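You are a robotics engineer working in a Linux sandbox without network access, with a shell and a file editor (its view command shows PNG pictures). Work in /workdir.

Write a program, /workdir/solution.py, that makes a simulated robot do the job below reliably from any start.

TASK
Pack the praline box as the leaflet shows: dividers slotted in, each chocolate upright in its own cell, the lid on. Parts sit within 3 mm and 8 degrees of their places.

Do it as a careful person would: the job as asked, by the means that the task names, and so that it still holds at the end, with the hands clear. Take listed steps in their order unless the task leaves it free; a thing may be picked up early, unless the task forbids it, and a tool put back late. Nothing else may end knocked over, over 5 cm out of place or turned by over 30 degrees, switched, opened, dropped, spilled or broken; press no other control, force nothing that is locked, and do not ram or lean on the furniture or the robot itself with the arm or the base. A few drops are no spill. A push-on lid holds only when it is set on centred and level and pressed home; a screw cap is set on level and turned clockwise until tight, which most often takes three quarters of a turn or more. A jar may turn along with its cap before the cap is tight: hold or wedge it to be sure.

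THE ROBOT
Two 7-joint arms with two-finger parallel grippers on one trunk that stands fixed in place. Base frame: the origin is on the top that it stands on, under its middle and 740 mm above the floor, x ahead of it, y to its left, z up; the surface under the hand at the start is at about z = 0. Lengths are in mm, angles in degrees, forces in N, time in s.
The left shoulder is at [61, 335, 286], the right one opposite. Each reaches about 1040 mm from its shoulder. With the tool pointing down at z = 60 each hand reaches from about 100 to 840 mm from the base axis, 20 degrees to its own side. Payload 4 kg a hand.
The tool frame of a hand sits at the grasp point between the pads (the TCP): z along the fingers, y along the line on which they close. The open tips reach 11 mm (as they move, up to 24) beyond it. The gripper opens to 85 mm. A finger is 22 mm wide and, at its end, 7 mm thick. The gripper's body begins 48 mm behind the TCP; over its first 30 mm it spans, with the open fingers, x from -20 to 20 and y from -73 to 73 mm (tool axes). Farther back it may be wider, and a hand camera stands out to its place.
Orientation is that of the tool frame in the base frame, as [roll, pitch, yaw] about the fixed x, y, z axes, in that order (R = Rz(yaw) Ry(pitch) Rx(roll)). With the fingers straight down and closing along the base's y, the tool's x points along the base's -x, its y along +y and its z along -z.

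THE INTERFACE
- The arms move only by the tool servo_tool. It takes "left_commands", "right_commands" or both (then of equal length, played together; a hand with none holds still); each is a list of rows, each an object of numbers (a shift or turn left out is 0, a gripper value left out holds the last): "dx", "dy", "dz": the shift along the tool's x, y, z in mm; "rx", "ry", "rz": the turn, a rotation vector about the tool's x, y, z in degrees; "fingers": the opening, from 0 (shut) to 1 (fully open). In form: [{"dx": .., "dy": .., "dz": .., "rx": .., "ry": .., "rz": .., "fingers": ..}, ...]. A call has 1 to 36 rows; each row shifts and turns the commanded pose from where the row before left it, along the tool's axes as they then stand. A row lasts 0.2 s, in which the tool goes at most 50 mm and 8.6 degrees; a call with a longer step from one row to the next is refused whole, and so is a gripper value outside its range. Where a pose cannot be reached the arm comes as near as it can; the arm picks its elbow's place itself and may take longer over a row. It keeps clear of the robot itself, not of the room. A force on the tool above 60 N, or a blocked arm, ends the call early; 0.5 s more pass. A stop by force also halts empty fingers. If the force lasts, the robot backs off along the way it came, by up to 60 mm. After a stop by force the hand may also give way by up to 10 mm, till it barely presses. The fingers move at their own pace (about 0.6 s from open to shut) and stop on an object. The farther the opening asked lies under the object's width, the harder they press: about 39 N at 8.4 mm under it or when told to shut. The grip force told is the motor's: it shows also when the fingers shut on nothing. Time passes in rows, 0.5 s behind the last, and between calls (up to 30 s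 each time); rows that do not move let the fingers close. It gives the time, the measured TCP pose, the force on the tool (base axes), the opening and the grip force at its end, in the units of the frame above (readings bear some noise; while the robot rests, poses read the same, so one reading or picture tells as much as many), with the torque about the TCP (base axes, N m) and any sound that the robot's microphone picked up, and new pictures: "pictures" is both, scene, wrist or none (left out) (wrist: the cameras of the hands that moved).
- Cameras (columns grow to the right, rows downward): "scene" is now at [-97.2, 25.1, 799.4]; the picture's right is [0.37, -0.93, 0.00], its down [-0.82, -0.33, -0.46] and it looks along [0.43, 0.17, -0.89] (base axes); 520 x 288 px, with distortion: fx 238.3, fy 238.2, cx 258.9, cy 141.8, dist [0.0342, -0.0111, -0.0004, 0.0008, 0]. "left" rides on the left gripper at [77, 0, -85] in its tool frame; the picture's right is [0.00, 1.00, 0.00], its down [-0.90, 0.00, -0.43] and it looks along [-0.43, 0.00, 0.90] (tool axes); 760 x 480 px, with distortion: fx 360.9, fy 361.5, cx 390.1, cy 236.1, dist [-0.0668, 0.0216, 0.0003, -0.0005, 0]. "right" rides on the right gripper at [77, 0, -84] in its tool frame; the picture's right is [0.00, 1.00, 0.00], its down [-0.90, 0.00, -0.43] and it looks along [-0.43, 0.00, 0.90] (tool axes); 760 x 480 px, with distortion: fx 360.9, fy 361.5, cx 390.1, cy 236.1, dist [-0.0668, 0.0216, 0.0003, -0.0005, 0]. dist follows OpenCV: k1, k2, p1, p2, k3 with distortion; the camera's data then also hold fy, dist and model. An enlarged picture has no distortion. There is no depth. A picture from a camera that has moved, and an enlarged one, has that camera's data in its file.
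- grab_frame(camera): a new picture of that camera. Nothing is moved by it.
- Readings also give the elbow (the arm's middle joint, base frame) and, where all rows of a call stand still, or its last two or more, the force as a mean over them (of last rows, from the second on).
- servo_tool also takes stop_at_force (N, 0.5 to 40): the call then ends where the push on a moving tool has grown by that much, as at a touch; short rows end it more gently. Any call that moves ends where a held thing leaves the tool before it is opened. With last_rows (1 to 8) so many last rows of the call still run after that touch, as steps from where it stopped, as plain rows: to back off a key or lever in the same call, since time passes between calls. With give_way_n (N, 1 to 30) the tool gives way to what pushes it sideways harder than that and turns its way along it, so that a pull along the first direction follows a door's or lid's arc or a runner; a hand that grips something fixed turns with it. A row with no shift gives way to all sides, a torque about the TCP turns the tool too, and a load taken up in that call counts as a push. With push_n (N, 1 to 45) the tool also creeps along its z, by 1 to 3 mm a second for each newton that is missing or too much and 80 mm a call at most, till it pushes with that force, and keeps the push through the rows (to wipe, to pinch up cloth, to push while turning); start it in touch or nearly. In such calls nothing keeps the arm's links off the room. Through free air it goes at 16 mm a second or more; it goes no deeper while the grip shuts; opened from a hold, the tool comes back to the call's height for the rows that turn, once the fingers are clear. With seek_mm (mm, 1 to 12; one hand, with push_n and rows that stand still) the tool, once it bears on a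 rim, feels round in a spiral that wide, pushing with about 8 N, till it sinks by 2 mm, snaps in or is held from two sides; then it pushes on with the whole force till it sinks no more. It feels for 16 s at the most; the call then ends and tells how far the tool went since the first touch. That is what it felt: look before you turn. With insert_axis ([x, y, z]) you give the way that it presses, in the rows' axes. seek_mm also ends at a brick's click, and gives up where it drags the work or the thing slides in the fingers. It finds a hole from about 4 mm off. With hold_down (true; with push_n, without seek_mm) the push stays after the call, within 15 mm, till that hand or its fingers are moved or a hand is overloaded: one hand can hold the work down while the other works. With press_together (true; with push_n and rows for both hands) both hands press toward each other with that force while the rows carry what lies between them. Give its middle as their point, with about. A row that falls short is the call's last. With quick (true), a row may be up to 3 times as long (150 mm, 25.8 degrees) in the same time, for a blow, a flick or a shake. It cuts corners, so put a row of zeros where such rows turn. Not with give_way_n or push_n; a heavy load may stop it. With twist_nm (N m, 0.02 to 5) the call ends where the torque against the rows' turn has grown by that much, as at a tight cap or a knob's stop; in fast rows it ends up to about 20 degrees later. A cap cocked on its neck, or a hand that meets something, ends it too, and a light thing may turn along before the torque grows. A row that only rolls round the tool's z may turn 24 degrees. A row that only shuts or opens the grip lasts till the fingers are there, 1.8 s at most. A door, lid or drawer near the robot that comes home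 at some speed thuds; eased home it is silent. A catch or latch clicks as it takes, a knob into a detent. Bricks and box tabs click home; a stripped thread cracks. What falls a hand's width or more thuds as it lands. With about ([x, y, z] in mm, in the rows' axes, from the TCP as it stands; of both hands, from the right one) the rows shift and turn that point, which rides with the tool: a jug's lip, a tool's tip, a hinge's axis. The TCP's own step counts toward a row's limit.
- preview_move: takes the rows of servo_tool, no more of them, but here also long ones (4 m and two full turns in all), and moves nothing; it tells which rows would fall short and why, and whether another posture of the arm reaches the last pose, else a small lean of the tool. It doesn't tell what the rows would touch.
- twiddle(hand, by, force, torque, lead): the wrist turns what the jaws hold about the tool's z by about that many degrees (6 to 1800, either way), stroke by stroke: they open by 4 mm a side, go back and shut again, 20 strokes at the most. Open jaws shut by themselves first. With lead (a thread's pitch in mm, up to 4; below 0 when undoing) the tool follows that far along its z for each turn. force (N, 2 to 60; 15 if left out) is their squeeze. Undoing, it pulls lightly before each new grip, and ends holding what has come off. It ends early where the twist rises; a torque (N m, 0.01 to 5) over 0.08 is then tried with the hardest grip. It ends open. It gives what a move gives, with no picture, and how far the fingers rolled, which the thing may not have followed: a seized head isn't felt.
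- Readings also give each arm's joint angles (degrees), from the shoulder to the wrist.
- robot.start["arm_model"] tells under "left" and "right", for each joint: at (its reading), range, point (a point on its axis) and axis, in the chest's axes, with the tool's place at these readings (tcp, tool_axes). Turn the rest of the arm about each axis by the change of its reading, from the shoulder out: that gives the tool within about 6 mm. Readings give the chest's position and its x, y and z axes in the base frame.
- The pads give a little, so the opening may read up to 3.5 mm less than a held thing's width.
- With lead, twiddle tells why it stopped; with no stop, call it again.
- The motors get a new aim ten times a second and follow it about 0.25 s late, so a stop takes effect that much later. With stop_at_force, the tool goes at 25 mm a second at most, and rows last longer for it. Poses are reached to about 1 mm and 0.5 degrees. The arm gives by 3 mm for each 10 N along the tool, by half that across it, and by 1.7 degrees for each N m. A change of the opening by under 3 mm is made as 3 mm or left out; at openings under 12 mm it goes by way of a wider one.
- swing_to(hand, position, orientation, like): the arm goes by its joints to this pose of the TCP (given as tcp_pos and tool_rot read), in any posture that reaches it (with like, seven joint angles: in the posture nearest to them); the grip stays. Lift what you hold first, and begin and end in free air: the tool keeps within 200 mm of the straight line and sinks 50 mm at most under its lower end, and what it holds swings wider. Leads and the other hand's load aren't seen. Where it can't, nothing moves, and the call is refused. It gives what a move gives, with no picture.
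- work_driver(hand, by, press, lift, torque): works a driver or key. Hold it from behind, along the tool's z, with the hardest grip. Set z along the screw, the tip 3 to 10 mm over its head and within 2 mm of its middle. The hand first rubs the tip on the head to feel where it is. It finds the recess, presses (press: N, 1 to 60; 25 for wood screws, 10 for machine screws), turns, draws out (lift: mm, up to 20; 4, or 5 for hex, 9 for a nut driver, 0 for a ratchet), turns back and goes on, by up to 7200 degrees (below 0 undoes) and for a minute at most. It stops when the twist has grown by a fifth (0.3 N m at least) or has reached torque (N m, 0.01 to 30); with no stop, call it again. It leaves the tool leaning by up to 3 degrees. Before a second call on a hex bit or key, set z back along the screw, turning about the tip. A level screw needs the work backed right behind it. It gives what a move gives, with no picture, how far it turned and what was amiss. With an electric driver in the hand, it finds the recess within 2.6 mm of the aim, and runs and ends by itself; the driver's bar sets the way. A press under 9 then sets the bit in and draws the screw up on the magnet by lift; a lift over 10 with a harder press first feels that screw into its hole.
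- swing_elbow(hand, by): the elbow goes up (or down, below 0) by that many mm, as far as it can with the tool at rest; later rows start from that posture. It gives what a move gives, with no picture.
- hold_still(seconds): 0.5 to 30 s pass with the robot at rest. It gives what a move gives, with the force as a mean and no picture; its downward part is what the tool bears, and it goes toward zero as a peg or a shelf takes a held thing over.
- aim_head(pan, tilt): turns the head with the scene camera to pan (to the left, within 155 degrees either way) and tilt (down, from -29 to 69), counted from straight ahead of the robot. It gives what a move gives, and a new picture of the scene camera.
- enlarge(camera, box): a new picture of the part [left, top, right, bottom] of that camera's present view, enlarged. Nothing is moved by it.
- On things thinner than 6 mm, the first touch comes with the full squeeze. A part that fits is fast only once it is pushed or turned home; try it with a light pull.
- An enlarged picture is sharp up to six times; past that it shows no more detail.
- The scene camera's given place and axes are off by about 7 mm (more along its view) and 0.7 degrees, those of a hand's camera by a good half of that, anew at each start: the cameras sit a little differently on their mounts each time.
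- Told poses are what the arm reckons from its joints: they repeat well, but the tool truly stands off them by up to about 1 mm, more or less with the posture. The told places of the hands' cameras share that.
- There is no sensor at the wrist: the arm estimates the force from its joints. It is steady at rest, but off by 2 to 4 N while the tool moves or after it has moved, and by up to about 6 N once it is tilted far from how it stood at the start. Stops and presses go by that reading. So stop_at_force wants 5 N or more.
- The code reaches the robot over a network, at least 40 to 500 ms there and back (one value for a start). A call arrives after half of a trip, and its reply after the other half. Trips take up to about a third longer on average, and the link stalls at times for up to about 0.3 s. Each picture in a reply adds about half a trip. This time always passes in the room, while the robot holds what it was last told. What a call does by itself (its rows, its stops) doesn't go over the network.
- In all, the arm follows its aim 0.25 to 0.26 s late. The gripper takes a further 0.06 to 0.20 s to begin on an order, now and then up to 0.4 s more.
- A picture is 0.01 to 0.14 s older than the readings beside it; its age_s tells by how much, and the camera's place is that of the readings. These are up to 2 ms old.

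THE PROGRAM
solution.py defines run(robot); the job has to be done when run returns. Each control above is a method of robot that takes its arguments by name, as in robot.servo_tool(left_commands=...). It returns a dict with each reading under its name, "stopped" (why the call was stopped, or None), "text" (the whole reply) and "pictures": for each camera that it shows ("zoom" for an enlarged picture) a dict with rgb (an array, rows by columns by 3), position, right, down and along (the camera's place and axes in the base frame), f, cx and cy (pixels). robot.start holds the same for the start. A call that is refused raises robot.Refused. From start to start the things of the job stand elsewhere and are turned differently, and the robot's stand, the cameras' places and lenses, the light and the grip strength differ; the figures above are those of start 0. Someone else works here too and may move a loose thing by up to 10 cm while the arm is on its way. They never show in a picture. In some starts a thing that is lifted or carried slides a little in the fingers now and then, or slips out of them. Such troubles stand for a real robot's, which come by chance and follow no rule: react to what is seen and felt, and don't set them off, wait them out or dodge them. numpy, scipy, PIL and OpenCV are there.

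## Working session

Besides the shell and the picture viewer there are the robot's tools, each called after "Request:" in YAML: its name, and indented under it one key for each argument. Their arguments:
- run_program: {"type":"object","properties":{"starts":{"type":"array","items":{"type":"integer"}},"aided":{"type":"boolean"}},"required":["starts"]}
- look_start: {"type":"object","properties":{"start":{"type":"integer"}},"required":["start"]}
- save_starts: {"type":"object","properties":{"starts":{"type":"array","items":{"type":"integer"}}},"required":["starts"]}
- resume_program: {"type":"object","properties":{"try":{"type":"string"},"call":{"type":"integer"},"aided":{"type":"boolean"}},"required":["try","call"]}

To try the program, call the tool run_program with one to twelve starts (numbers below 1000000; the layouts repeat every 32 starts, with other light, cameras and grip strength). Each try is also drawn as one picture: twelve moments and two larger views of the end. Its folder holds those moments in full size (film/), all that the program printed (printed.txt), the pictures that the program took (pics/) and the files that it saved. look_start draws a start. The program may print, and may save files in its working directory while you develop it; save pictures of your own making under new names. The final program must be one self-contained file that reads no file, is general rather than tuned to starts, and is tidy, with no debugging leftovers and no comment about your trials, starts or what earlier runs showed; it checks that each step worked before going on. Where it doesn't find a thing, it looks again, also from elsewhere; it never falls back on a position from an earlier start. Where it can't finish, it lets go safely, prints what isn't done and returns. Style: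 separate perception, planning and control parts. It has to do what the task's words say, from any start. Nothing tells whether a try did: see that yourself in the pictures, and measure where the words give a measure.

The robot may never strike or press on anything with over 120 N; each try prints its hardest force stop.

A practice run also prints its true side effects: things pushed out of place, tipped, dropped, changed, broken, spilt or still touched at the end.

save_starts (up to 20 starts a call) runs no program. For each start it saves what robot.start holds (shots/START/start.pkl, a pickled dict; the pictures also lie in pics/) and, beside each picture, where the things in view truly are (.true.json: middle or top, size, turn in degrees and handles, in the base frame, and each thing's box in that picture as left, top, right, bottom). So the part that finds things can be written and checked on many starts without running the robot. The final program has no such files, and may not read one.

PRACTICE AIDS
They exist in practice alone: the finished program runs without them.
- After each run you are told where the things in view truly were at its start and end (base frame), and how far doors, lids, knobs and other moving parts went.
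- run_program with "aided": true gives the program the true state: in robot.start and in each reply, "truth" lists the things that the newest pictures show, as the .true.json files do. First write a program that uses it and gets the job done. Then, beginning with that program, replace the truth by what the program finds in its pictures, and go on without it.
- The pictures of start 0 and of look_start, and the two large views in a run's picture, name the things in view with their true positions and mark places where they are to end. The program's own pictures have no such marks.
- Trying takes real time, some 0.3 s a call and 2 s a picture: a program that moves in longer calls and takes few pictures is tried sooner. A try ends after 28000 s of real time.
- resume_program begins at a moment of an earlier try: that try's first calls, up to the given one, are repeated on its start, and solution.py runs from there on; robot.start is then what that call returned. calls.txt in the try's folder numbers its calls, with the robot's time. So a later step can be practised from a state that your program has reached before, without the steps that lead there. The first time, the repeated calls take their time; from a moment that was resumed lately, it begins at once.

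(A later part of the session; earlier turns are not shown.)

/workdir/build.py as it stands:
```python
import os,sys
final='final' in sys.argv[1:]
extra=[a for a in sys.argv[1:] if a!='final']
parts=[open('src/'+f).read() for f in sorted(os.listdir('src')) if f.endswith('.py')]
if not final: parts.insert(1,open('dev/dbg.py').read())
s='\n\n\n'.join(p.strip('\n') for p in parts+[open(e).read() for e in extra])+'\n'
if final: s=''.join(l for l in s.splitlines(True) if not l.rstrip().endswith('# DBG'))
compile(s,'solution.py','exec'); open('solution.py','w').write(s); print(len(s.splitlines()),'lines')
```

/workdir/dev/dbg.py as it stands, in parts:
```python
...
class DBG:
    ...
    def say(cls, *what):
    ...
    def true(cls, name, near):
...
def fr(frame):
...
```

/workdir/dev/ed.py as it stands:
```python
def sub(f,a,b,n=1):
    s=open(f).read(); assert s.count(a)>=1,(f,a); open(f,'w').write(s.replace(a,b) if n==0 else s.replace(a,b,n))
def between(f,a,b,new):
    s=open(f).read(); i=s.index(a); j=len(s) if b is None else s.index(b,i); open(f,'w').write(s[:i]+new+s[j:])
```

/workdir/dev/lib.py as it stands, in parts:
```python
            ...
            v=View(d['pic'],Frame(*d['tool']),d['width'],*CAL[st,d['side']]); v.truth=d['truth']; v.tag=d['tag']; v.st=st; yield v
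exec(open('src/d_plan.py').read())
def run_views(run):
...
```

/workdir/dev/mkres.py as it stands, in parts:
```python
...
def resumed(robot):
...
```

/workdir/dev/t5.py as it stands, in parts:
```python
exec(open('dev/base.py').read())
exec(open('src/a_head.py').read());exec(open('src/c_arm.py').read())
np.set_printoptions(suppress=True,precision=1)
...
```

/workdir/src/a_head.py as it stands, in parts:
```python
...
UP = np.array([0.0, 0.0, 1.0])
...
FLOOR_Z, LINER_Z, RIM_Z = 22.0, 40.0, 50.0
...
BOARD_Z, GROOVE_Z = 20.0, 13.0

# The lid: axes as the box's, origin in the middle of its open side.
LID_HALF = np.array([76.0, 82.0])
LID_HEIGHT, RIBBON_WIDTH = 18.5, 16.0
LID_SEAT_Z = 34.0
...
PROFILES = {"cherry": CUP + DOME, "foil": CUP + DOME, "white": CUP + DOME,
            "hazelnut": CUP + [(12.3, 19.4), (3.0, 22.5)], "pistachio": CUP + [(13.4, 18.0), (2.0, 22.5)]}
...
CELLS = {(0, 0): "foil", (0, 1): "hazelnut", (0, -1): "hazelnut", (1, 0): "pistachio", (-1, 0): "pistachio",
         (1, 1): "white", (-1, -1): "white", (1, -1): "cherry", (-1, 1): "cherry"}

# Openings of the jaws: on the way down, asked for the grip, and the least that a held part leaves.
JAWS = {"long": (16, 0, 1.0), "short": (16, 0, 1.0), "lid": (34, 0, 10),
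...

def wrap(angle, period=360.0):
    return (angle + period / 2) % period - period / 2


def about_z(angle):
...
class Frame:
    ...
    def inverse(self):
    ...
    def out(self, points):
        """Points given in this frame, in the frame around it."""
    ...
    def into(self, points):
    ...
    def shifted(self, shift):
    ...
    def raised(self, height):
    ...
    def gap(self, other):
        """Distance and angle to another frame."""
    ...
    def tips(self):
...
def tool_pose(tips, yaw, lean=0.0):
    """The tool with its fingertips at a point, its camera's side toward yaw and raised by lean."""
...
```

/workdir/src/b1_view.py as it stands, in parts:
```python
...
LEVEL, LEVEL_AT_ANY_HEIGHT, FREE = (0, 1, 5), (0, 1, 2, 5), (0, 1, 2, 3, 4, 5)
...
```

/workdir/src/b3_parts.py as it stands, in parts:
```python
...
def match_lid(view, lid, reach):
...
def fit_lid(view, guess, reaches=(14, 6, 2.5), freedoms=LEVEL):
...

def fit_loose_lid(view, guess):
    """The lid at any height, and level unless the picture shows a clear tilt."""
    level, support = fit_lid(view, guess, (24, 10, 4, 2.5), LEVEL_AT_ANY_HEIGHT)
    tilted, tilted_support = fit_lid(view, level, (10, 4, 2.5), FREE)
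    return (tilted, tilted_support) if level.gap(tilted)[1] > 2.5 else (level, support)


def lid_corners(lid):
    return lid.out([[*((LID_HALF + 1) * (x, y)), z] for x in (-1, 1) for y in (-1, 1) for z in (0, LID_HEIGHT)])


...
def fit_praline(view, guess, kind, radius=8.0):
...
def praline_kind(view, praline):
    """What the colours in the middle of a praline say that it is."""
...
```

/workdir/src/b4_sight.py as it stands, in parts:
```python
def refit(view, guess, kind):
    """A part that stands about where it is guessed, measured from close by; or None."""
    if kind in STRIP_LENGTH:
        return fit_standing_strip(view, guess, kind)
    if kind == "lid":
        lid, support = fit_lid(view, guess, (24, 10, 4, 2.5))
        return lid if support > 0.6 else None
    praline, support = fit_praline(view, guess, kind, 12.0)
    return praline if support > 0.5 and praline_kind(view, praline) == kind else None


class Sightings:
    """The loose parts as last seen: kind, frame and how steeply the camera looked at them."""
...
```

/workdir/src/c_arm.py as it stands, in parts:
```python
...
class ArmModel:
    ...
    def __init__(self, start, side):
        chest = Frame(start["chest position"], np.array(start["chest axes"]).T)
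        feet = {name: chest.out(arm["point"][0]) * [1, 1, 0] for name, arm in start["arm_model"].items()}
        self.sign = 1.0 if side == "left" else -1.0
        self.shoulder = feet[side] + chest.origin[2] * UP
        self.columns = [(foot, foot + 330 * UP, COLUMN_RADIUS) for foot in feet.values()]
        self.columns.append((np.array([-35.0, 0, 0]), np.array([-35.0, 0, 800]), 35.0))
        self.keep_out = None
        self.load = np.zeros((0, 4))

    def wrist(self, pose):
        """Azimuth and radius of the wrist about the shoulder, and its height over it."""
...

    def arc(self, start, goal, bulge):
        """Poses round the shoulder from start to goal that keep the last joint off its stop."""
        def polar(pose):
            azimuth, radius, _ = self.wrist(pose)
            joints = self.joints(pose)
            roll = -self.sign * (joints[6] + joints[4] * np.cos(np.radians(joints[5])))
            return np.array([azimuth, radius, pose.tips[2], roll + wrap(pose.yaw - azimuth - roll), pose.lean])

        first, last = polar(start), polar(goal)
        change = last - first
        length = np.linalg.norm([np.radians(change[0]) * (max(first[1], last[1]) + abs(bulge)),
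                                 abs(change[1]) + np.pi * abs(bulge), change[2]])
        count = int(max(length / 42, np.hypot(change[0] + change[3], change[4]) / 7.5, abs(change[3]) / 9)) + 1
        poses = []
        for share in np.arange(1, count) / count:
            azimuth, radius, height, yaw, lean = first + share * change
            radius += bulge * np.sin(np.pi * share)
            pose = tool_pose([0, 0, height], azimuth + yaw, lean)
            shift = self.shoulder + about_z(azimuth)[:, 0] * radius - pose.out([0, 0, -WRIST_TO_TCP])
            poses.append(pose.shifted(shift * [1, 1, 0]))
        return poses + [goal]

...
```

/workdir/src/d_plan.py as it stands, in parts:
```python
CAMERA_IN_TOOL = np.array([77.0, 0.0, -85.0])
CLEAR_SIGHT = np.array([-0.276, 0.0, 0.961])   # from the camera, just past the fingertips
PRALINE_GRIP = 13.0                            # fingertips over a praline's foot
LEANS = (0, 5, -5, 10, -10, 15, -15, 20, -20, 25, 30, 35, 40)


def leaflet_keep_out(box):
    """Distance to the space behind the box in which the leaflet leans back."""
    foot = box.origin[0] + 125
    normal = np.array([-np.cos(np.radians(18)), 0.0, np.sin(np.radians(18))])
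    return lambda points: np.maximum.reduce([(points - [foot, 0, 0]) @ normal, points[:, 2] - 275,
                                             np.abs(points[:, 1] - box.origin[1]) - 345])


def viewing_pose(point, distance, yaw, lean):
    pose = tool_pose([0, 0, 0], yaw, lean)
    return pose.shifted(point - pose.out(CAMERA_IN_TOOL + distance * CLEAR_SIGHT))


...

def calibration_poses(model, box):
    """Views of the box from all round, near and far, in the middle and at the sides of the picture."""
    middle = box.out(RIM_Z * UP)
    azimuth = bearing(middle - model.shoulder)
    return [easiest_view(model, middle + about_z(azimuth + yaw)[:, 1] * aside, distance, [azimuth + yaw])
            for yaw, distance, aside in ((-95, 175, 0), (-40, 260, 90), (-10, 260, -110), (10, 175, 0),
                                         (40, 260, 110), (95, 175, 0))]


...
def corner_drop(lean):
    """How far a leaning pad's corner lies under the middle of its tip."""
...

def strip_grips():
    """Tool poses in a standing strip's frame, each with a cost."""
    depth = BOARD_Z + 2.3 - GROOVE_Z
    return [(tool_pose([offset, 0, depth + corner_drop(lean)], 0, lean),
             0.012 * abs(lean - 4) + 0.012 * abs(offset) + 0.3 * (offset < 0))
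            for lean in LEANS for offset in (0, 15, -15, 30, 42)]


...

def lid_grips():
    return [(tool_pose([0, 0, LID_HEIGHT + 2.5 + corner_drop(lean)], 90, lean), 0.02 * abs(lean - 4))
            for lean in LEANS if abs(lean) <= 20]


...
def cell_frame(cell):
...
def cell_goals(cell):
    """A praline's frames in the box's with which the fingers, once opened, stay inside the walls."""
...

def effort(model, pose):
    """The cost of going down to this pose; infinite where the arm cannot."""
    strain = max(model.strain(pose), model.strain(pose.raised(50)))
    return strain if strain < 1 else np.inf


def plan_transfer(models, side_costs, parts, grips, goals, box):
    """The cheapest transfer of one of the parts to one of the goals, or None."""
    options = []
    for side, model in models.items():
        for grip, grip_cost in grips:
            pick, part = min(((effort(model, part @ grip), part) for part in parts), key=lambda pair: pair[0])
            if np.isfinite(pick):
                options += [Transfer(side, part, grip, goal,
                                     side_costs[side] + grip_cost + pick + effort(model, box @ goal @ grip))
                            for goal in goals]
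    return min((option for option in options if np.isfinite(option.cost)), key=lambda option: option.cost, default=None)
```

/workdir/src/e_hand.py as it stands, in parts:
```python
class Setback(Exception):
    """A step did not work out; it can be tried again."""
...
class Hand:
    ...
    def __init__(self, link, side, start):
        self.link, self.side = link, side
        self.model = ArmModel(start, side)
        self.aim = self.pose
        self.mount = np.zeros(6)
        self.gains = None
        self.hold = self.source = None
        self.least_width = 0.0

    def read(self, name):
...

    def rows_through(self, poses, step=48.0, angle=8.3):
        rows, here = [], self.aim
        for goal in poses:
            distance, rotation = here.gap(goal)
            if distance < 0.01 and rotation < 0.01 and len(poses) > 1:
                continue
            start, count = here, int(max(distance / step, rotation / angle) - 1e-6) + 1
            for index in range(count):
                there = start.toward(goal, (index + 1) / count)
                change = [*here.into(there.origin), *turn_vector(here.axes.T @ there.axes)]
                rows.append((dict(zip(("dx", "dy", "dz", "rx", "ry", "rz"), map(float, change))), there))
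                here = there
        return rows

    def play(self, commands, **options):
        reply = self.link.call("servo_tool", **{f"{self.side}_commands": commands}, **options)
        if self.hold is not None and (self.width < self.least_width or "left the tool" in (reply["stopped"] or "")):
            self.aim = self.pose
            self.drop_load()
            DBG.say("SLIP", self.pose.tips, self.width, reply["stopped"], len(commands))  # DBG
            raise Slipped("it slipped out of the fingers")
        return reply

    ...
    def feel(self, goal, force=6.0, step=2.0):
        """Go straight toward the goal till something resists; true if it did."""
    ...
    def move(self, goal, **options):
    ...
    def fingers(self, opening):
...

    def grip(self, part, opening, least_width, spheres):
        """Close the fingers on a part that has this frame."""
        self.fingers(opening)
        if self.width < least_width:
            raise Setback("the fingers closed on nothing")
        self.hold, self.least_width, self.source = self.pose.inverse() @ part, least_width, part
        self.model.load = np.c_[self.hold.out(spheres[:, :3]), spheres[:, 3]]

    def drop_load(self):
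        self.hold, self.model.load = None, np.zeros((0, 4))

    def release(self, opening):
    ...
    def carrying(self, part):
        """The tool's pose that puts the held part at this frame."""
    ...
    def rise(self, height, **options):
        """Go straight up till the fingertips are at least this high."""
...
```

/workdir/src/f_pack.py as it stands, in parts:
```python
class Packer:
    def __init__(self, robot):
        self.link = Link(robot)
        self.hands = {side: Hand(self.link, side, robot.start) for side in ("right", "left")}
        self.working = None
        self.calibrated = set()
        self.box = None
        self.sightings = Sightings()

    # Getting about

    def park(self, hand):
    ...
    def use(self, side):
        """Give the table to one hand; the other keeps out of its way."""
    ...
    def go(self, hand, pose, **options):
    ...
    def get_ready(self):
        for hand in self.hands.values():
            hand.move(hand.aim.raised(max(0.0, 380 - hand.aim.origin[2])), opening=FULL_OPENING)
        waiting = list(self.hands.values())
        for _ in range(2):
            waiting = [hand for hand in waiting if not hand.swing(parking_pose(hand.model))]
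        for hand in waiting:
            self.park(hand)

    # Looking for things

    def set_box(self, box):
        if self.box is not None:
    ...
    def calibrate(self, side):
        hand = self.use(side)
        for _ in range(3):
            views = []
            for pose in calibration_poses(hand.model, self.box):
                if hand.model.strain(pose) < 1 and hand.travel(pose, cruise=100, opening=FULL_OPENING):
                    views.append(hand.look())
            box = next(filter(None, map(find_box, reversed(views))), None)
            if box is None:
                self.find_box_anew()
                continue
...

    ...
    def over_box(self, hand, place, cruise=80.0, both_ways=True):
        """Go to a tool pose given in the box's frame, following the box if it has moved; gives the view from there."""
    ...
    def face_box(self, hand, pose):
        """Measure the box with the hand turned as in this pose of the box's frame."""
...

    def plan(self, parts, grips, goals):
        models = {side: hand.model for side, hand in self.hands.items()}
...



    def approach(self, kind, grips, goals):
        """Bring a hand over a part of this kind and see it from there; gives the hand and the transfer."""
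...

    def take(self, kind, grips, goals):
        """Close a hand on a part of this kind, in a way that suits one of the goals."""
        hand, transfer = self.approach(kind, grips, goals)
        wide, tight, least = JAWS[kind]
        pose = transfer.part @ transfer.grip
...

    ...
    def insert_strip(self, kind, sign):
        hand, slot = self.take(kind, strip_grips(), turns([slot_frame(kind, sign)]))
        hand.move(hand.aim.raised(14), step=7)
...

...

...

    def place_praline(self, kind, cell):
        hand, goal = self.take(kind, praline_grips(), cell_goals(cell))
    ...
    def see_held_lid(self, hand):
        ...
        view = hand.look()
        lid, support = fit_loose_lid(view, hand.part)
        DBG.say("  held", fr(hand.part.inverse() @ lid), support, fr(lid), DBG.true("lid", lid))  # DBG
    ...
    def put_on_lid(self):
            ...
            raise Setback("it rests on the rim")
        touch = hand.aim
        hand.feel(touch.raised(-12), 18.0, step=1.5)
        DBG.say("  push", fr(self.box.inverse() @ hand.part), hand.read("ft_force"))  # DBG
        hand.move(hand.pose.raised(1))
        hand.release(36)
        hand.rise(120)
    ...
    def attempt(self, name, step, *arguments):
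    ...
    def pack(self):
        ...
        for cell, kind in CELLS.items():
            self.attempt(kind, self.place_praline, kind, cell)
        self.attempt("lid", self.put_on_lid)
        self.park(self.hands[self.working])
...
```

View /workdir/v/a.png

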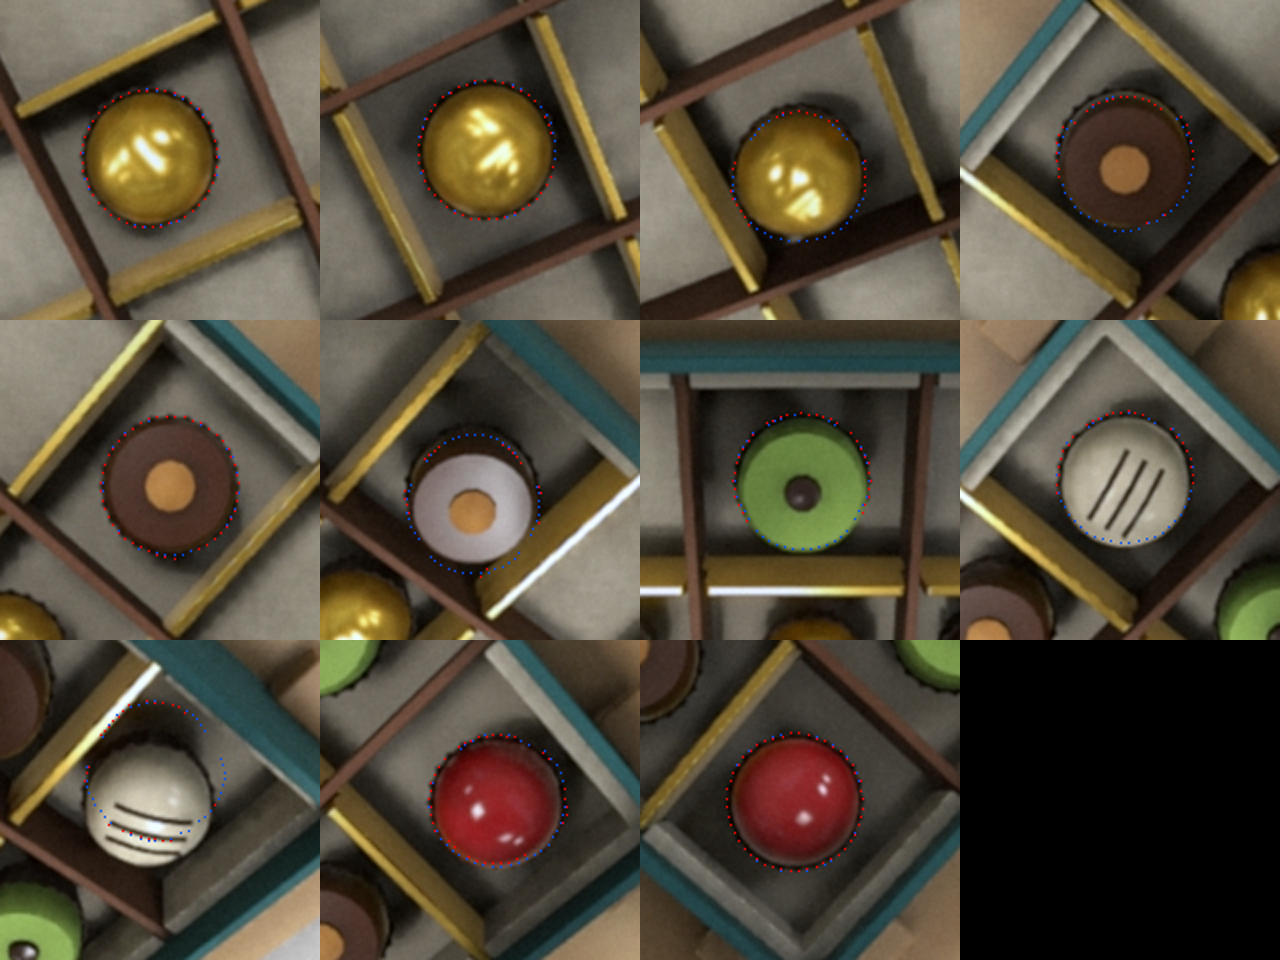

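```bash
cd /workdir; cp -r src dev/src_v1; cat > /tmp/e.py <<'E'
exec(open('dev/ed.py').read())
f='src/a_head.py'
sub(f,'LID_HEIGHT, RIBBON_WIDTH = 18.5, 16.0','LID_HEIGHT, RIBBON_WIDTH = 19.0, 16.0')
between(f,'# Openings of the jaws','def wrap','''# The jaws: their opening on the way down, and the least that a held part leaves.
JAWS = {"long": (16, 1.0), "short": (16, 1.0), "lid": (34, 10.0), **{kind: (42, 22.0) for kind in PROFILES}}
PRALINE_WIDTH, PRALINE_SQUEEZE = 27.0, 13.0


''')
f='src/d_plan.py'
sub(f,'PRALINE_GRIP = 13.0                            # fingertips over a praline\'s foot','PRALINE_GRIP, PINCH_HEIGHT = 7.0, 20.0         # fingertips over a praline\'s foot')
between(f,'def leaflet_keep_out','def viewing_pose','''def leaflet_keep_out(box):
    """Distance to the space behind the box in which the leaflet leans back."""
    def distance(points):
        ahead, aside, height = points[:, 0] - box.origin[0], np.abs(points[:, 1] - box.origin[1]), points[:, 2]
        foot = 125 + 0.3 * np.maximum(aside - 200, 0)
        return np.maximum.reduce([0.95 * (foot - ahead) + 0.31 * height, height - 275, aside - 345])

    return distance


''')
sub(f,'def calibration_poses','''def views_from_above(point, height):
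    """Tool poses with the camera straight over a point, each with a cost."""
    poses = [tool_pose([0, 0, 0], yaw, lean) for yaw in range(0, 360, 30) for lean in (14, 9, 20, 4)]
    return [(pose.shifted(point + height * UP - pose.out(CAMERA_IN_TOOL)), 0.02 * abs(pose.lean - 14)) for pose in poses]


def calibration_poses''')
between(f,'def strip_grips','def lid_grips','''def strip_grips(kind):
    """Tool poses in a standing strip's frame, each with a cost; a short strip's keep clear of the long strips."""
    depth = BOARD_Z + 1.8 - GROOVE_Z
    return [(tool_pose([offset, 0, depth + corner_drop(lean)], 0, lean),
             0.012 * abs(lean - 4) + 0.012 * abs(offset) + 0.3 * (offset < 0))
            for lean in LEANS for offset in ((0, 15, -15, 30, 42) if kind == "long" else (0, 44))]


def praline_grips():
    return [(tool_pose([0, 0, PRALINE_GRIP + corner_drop(lean)], 0, lean), 0.02 * abs(lean)) for lean in LEANS]


def pinches(cell, yaw):
    """Tool poses in the box's frame that take a praline's cap along one of its cell's diagonals, each with a cost."""
    return [(cell_frame(cell) @ tool_pose([0, 0, PINCH_HEIGHT + 0.3 * corner_drop(lean)], yaw + flip, lean), 0.05 * abs(lean))
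            for flip in (0, 180) for lean in (0, 5, -5, 10, -10)]


''')
between(f,'def effort','def plan_transfer','''def effort(model, pose):
    """The cost of going down to this pose; infinite where the arm cannot."""
    strain = max(model.strain(pose), model.strain(pose.raised(50)))
    return strain + model.setbacks_near(pose) if strain < 1 else np.inf


''')
f='src/c_arm.py'
sub(f,"        self.load = np.zeros((0, 4))\n","        self.load = np.zeros((0, 4))\n        self.missed = []\n")
sub(f,"    def arc(self",'''    def setbacks_near(self, pose):
        """How often the arm has fallen short of poses like this one."""
        return sum(distance < 90 and angle < 14 for distance, angle in map(pose.gap, self.missed))

    def arc(self''')
f='src/e_hand.py'
sub(f,"        self.least_width = 0.0\n","        self.least_width = self.full_squeeze = 0.0\n")
sub(f,'''    def rows_through''','''    def feels_part(self):
        return self.width > self.least_width and self.read("grasp_force") > 2

    def rows_through''')
sub(f,'(self.width < self.least_width or "left','(not self.feels_part() or "left')
sub(f,'DBG.say("SLIP", self.pose.tips, self.width, reply','DBG.say("SLIP", self.pose.tips, self.width, self.read("grasp_force"), reply')
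sub(f,"                self.aim = self.pose\n                return False","                self.aim = self.pose\n                self.model.missed.append(goal)\n                return False")
between(f,"    def grip(self","    def drop_load",'''    def gauge_grip(self):
        """Learn the gripper's strength by shutting it on nothing."""
        self.fingers(0)
        self.full_squeeze = float(self.read("grasp_force"))

    def opening_for(self, width, force):
        """The opening to ask so that a thing of this width is squeezed with about this force."""
        return width - 8.4 * force / max(self.full_squeeze, force)

    def grip(self, part, opening, least_width, spheres):
        """Close the fingers on a part that has this frame."""
        self.fingers(opening)
        self.least_width = least_width
        if not self.feels_part():
            raise Setback("the fingers closed on nothing")
        self.hold, self.source = self.pose.inverse() @ part, part
        self.model.load = np.c_[self.hold.out(spheres[:, :3]), spheres[:, 3]]

''')
f='src/b3_parts.py'
between(f,'def fit_loose_lid','def lid_corners','''def fit_loose_lid(view, guess, reaches=(24, 10, 4, 2.5)):
    """The lid at any height, and level unless the picture shows a clear tilt."""
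    level, support = fit_lid(view, guess, reaches, LEVEL_AT_ANY_HEIGHT)
    tilted, tilted_support = fit_lid(view, level, (6, 4, 2.5), FREE)
    return (tilted, tilted_support) if level.gap(tilted)[1] > 2.5 and tilted_support > support else (level, support)


def fit_held_lid(view, guess):
    """The lid in the fingers, where it may have slid down or tilted."""
    guesses = [guess.raised(-slide) for slide in np.arange(-4, 17, 1.5)]
    guesses.sort(key=lambda lid: -match_lid(view, lid, 4).support(lid, 3.0))
    return max((fit_loose_lid(view, lid, (6, 4, 2.5)) for lid in guesses[:3]), key=lambda fit: fit[1])


''')
f='src/b4_sight.py'
sub(f,'fit_lid(view, guess, (24, 10, 4, 2.5))\n        return lid if support > 0.6 else None','fit_lid(view, guess, (24, 10, 4, 2.5), LEVEL_AT_ANY_HEIGHT)\n        return lid if support > 0.6 else None')
f='src/f_pack.py'
sub(f,"        for hand in waiting:\n            self.park(hand)\n","        for hand in waiting:\n            self.park(hand)\n        for hand in self.hands.values():\n            hand.gauge_grip()\n        DBG.say(\"squeeze\", *[hand.full_squeeze for hand in self.hands.values()])  # DBG\n")
between(f,"    def plan(self, parts","    def approach",'''    def side_costs(self):
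        return {side: 0.0 if side == self.working else 0.12 for side in self.hands}

    def plan(self, parts, grips, goals):
        models = {side: hand.model for side, hand in self.hands.items()}
        transfer = plan_transfer(models, self.side_costs(), parts, grips, goals, self.box)
        if transfer is None:
            raise Setback("no arm reaches it")
        return transfer

    def choose(self, options):
        """Of tool poses in the box's frame with their costs, the easiest, and the hand for it."""
        cost, side, pose = min(((cost + 3 * side_cost + effort(self.hands[side].model, self.box @ pose), side, pose)
                                for side, side_cost in self.side_costs().items() for pose, cost in options),
                               key=lambda option: option[0])
        if not np.isfinite(cost):
            raise Setback("no arm reaches it")
        if side not in self.calibrated:
            self.calibrate(side)
        return self.use(side), pose

''')
sub(f,"wide, tight, least = JAWS[kind]","wide, least = JAWS[kind]\n        tight = hand.opening_for(PRALINE_WIDTH, PRALINE_SQUEEZE) if kind in PROFILES else 0")
sub(f,"strip_grips()","strip_grips(kind)")
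between(f,"    def place_praline","    # The lid",'''    def see_cell(self, cell):
        """How far the cell's praline stands off the cell's middle, in the box's frame."""
        kind, middle = CELLS[cell], cell_frame(cell)
        hand, pose = self.choose(views_from_above(middle.origin, 200))
        view = self.over_box(hand, pose)
        praline, support = fit_praline(view, self.box @ middle, kind, 9.0)
        offset = self.box.into(praline.origin) - middle.origin
        DBG.say("CELL", kind, cell, offset[:2], support, praline_kind(view, praline), hand.side, pose.yaw, pose.lean, DBG.cell(kind, cell))  # DBG
        if praline_kind(view, praline) != kind:
            raise Setback("it does not stand in its cell")
        return offset

    def place_praline(self, cell):
        hand, goal = self.take(CELLS[cell], praline_grips(), cell_goals(cell))
        self.over_box(hand, hand.carrying(goal.raised(42)), 72, False)
        DBG.say("  over", hand.width, hand.read("grasp_force"), fr(hand.part), DBG.true(CELLS[cell], hand.part))  # DBG
        pose = hand.carrying(self.box @ goal)
        hit = hand.feel(pose.raised(LINER_Z + 0.9 + corner_drop(pose.lean) - pose.tips[2]), 6.0, step=3.0)
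        DBG.say("  down", hit, fr((self.box @ goal).inverse() @ hand.part), hand.width, hand.read("ft_force"))  # DBG
        hand.release(hand.width + 4.5)
        hand.rise(62, step=8)
        self.offsets[cell] = self.see_cell(cell)

    def pinch(self, cell, yaw):
        """Slide a praline to the middle of one diagonal of its cell by closing the fingers lightly on its cap."""
        hand, pose = self.choose(pinches(cell, yaw))
        self.face_box(hand, pose)
        self.go(hand, (self.box @ pose).raised(16), opening=30)
        hit = hand.feel(self.box @ pose, 6.0, step=3.0)
        hand.fingers(hand.opening_for(19.0, 8.0))
        DBG.say("  pinch", hand.side, hit, fr(self.box.inverse() @ hand.pose), hand.width, hand.read("grasp_force"), hand.read("ft_force"))  # DBG
        hand.fingers(28)
        hand.rise(62, step=8)

    def centre_praline(self, cell):
        for limit in (1.5, 1.8, 2.1, 2.4):
            if np.linalg.norm(self.offsets[cell]) < limit:
                return
            for yaw in (42, -42):
                if abs(self.offsets[cell] @ about_z(yaw)[:, 1]) > 0.9:
                    self.pinch(cell, yaw)
            self.offsets[cell] = self.see_cell(cell)
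        if np.linalg.norm(self.offsets[cell]) > 2.7:
            raise Setback("it stays off the middle of its cell")

''')
sub(f,"lid, support = fit_loose_lid(view, hand.part)","lid, support = fit_held_lid(view, hand.part)")
sub(f,"        self.sightings = Sightings()\n","        self.sightings = Sightings()\n        self.offsets = {}\n")
sub(f,"            self.attempt(kind, self.place_praline, kind, cell)\n","            self.attempt(kind, self.place_praline, cell)\n        for cell in self.offsets:\n            self.attempt(CELLS[cell], self.centre_praline, cell)\n")
sub(f,"for _ in range(3):\n            try:","for _ in range(5):\n            try:")
between(f,"        touch = hand.aim\n","        hand.release(36)","")
E
python3 /tmp/e.py && python3 dev/mkres.py 017_start15 365 2>&1 | tail -1 | cut -c1-300; cat > dev/x16.py <<'E'
def run(robot):
    p = resumed(robot)
    for h in p.hands.values():
        if h.side == p.working: h.rise(100); h.gauge_grip(); DBG.say(h.full_squeeze)
    for cell in CELLS:
        p.offsets[cell] = p.see_cell(cell)
    for cell in CELLS:
        p.centre_praline(cell)
E
python3 build.py dev/res_state.py dev/x16.py
```

```text
{'long divider strip': ([348.0, -215.0, 31.0], 90.0), 'short divider strip': ([326.0, -239.0, 31.0], 0.0), 'ribboned lid': ([353.0, 70.0, 38.0], -88.0), 'cherry bonbon': ([283.0, -165.0, 34.0], -17.0), 'pistachio praline': ([282.0, -215.0, 34.0], -138.0), 'white truffle': ([283.0, -261.0, 34.0], -64
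1549 lines
```

Request:
resume_program:
  try: "017_start15"
  call: 365
  aided: true

```text
start 15: the program ran to its end; ended at 766 s after 152 calls; force stops 0; side effects: none; picture: runs/022_start15/film.png
truly, at the start (base frame, mm): long divider strip middle [151.0, 62.0, 22.0], turned -88.0 degrees; long divider strip middle [184.0, 63.0, 22.0], turned -88.0 degrees; short divider strip middle [217.0, 65.0, 22.0], turned -88.0 degrees; short divider strip middle [250.0, 66.0, 22.0], turned -88.0 degrees; ribboned lid middle [353.0, 70.0, 38.0], turned -88.0 degrees; cherry bonbon middle [253.0, -460.0, 16.0], turned -79.0 degrees; pistachio praline middle [282.0, -618.0, 16.0], turned -39.0 degrees; white truffle middle [267.0, -539.0, 16.0], turned 1.0 degrees; hazelnut praline middle [346.0, -524.0, 16.0], turned 41.0 degrees; foil bonbon middle [361.0, -603.0, 16.0], turned 81.0 degrees; hazelnut praline middle [331.0, -446.0, 16.0], turned 121.0 degrees; white truffle middle [199.0, -552.0, 16.0], turned 161.0 degrees; pistachio praline middle [213.0, -630.0, 16.0], turned -159.0 degrees; cherry bonbon middle [184.0, -473.0, 16.0], turned -119.0 degrees; praline leaflet middle [591.0, -171.0, 133.0], turned -85.0 degrees; praline tray middle [287.0, -535.0, 6.0], turned -79.0 degrees
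truly, at the end (base frame, mm): long divider strip middle [305.0, -215.0, 31.0], turned 90.0 degrees; long divider strip middle [349.0, -215.0, 31.0], turned 90.0 degrees; short divider strip middle [327.0, -191.0, 31.0], turned -180.0 degrees; short divider strip middle [327.0, -239.0, 31.0], turned 0.0 degrees; ribboned lid middle [353.0, 70.0, 38.0], turned -88.0 degrees; cherry bonbon middle [372.0, -263.0, 34.0], turned -84.0 degrees; pistachio praline middle [372.0, -214.0, 34.0], turned -44.0 degrees; white truffle middle [373.0, -167.0, 34.0], turned 103.0 degrees; hazelnut praline middle [326.0, -262.0, 34.0], turned 85.0 degrees; foil bonbon middle [328.0, -215.0, 34.0], turned 149.0 degrees; hazelnut praline middle [327.0, -167.0, 34.0], turned -169.0 degrees; white truffle middle [283.0, -265.0, 34.0], turned -63.0 degrees; pistachio praline middle [283.0, -215.0, 34.0], turned -140.0 degrees; cherry bonbon middle [283.0, -165.0, 34.0], turned -17.0 degrees; praline box middle [327.0, -215.0, 34.0], turned -90.0 degrees; packing jig middle [326.0, -215.0, 13.0], turned -90.0 degrees
```

```bash
cd /workdir; cut -c1-170 runs/022_start15/log.txt | grep -v "  box"
```

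```text
[367 558] 20.4
[370 566] CELL foil [0. 0.] [-1.29 -2.54] 0.9 foil right 120.0 14.0 TRUE [-1. -3.  0.] t0
[373 569] CELL hazelnut [0. 1.] [ 0.98 -0.5 ] 0.92 hazelnut right 120.0 14.0 TRUE [ 1.  -0.4  0. ] t0
[375 570] CELL hazelnut [ 0. -1.] [-0.25  1.43] 0.83 hazelnut right 120.0 14.0 TRUE [0.  1.4 0. ] t0
[377 572] CELL pistachio [1. 0.] [0.6  1.04] 0.9 pistachio right 90.0 14.0 TRUE [0.6 1.  0. ] t0
[379 573] CELL pistachio [-1.  0.] [1.1  0.64] 0.96 pistachio right 120.0 14.0 TRUE [1.4 0.  0. ] t0
[381 575] CELL white [1. 1.] [1.89 0.28] 0.96 white right 90.0 14.0 TRUE [1.6 0.6 0. ] t0
[383 577] CELL white [-1. -1.] [2.84 1.49] 0.94 white right 120.0 14.0 TRUE [2.4 1.4 0. ] t0
[385 578] CELL cherry [ 1. -1.] [ 4.61 -3.38] 0.79 cherry right 90.0 14.0 TRUE [ 4.6 -3.6  0. ] t0
[387 580] CELL cherry [-1.  1.] [0.77 1.08] 1.0 cherry right 120.0 14.0 TRUE [0.4 1.6 0. ] t0
[392 587]   pinch right False (1.0 0.1 66.1 | 179.8 -0.2 42.1) 16.8 4.9 [ 0.9 -1.5  2.3]
[399 598]   pinch right False (2.7 1.3 68.7 | -179.9 0.0 -42.1) 16.1 0.1 [-1.1 -2.5 -0.5]
[401 600] lag right [3.5  0.15] []
[402 601] SHORT right [3.31 0.15] None [ 30.3  21.2   9.2 132.4  -7.4  26.8 -57.4] [ 23.26  21.54   0.   132.59  -0.    25.87 -65.34]
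[404 606] CELL foil [0. 0.] [ 1.85 -0.6 ] 0.98 foil right 120.0 14.0 TRUE [ 2. -1.  0.] t0
[410 616]   pinch right False (0.5 0.5 66.8 | 180.0 -0.1 42.2) 16.1 2.6 [ 0.7 -2.5  2.1]
[414 621] CELL foil [0. 0.] [ 1.71 -0.11] 1.0 foil right 120.0 14.0 TRUE [2. 0. 0.] t0
[419 628]   pinch right False (44.7 48.7 66.7 | 179.9 -0.2 41.9) 16.3 3.2 [-1.5 -2.5  1.9]
[426 639]   pinch right False (44.6 48.9 66.3 | 179.9 0.1 138.1) 17.2 4.9 [-1.9 -3.2  2.8]
[430 644] CELL white [1. 1.] [ 1.97 -0.76] 0.96 white right 90.0 14.0 TRUE [ 2.6 -0.4  0. ] t0
[435 651]   pinch right False (45.0 48.6 66.4 | 180.0 -0.3 42.0) 16.3 4.5 [-1.9  0.   3.7]
[439 657] CELL white [1. 1.] [ 2.31 -0.71] 0.98 white right 90.0 14.0 TRUE [ 2.6 -0.4  0. ] t0
[445 665]   pinch right False (45.3 49.0 67.0 | -179.9 0.0 42.3) 15.6 3.6 [ 0.2 -0.2  1.8]
[453 677]   pinch right False (45.9 48.2 66.4 | 179.9 0.1 138.0) 16.8 4.7 [-0.8 -2.2  2.4]
[457 682] CELL white [1. 1.] [ 2.8  -0.85] 0.98 white right 90.0 14.0 TRUE [ 1.6 -0.4  0. ] t0
[462 689]   pinch right False (45.4 48.3 67.0 | 180.0 0.0 41.9) 14.8 5.3 [0.9 0.4 1.3]
[470 701]   pinch right True (44.6 48.9 67.7 | 179.7 0.1 138.2) 16.1 0.3 [1.  0.4 1.3]
[474 706] CELL white [1. 1.] [ 2.59 -0.71] 0.92 white right 90.0 14.0 TRUE [ 1.6 -0.4  0. ] t0
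[488 730] calib left 6 [ 1.86 -3.84 -3.48 -0.47 -0.27  0.22] (326.5 -214.1 0.0 | 0.0 0.0 0.1) 0.99
[494 739]   pinch left False (-43.8 -49.2 67.9 | 179.9 -0.3 -41.7) 6.8 0.0 [0.1 0.6 2. ]
[498 743] CELL white [-1. -1.] [ 1.28 -1.5 ] 0.79 white left 0.0 14.0 TRUE [ 0.4 -1.6  0. ] t0
[501 746] lag left [1.76 0.18] []
[504 751]   pinch left False (-44.4 -49.3 67.7 | 179.6 0.2 42.2) 7.9 1.2 [1.4 0.7 2. ]
[508 755] CELL white [-1. -1.] [ 0.75 -1.36] 0.83 white left 0.0 14.0 TRUE [ 0.4 -1.6  0. ] t0
[513 762]   pinch left False (44.4 -48.9 67.8 | 179.7 -0.2 41.9) 8.8 1.2 [-0.9 -0.4  2. ]
[517 766] CELL cherry [ 1. -1.] [ 0.94 -0.31] 0.96 cherry left 0.0 14.0 TRUE [0.6 0.4 0. ] t0
```

```bash
cd /workdir; cat > /tmp/e.py <<'E'
exec(open('dev/ed.py').read())
f='src/f_pack.py'
between(f,"    def pinch(self","    # The lid",'''    def pinch(self, cell, yaw, shift):
        """Slide a praline along one diagonal of its cell by closing the fingers lightly on its cap."""
        hand, pose = self.choose([(pose.shifted(shift), cost) for pose, cost in pinches(cell, yaw)])
        self.face_box(hand, pose)
        hand.fingers(30)
        self.over_box(hand, pose.raised(28), 70, False)
        hand.move((self.box @ pose).raised(10), step=9)
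        hit = hand.feel(self.box @ pose, 6.0)
        hand.fingers(14)
        DBG.say("  pinch", hand.side, hit, shift[:2], fr(self.box.inverse() @ hand.pose), hand.width, hand.read("grasp_force"), hand.read("ft_force"))  # DBG
        hand.fingers(28)
        hand.rise(62, step=8)

    def centre_praline(self, cell):
        """Pinch a praline toward the middle of its cell, aiming off by what the last pinch left."""
        shifts = {}
        for limit in (1.5, 1.7, 1.9, 2.1, 2.3):
            if np.linalg.norm(self.offsets[cell]) < limit:
                return
            for yaw in DIAGONALS:
                way = about_z(yaw)[:, 1]
                error = self.offsets[cell] @ way
                if abs(error) > 0.9:
                    shifts[yaw] = np.clip(shifts[yaw] - 0.8 * error, -2, 2) if yaw in shifts else 0.0
                    self.pinch(cell, yaw, shifts[yaw] * way)
            self.offsets[cell] = self.see_cell(cell)
        if np.linalg.norm(self.offsets[cell]) > 2.7:
            raise Setback("it stays off the middle of its cell")

''')
sub('src/d_plan.py',"LEANS = (0,","DIAGONALS = (42, -42)                          # tool yaws that close along a cell's diagonals\nLEANS = (0,")
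E
python3 /tmp/e.py; python3 build.py
```

```text
1524 lines
```

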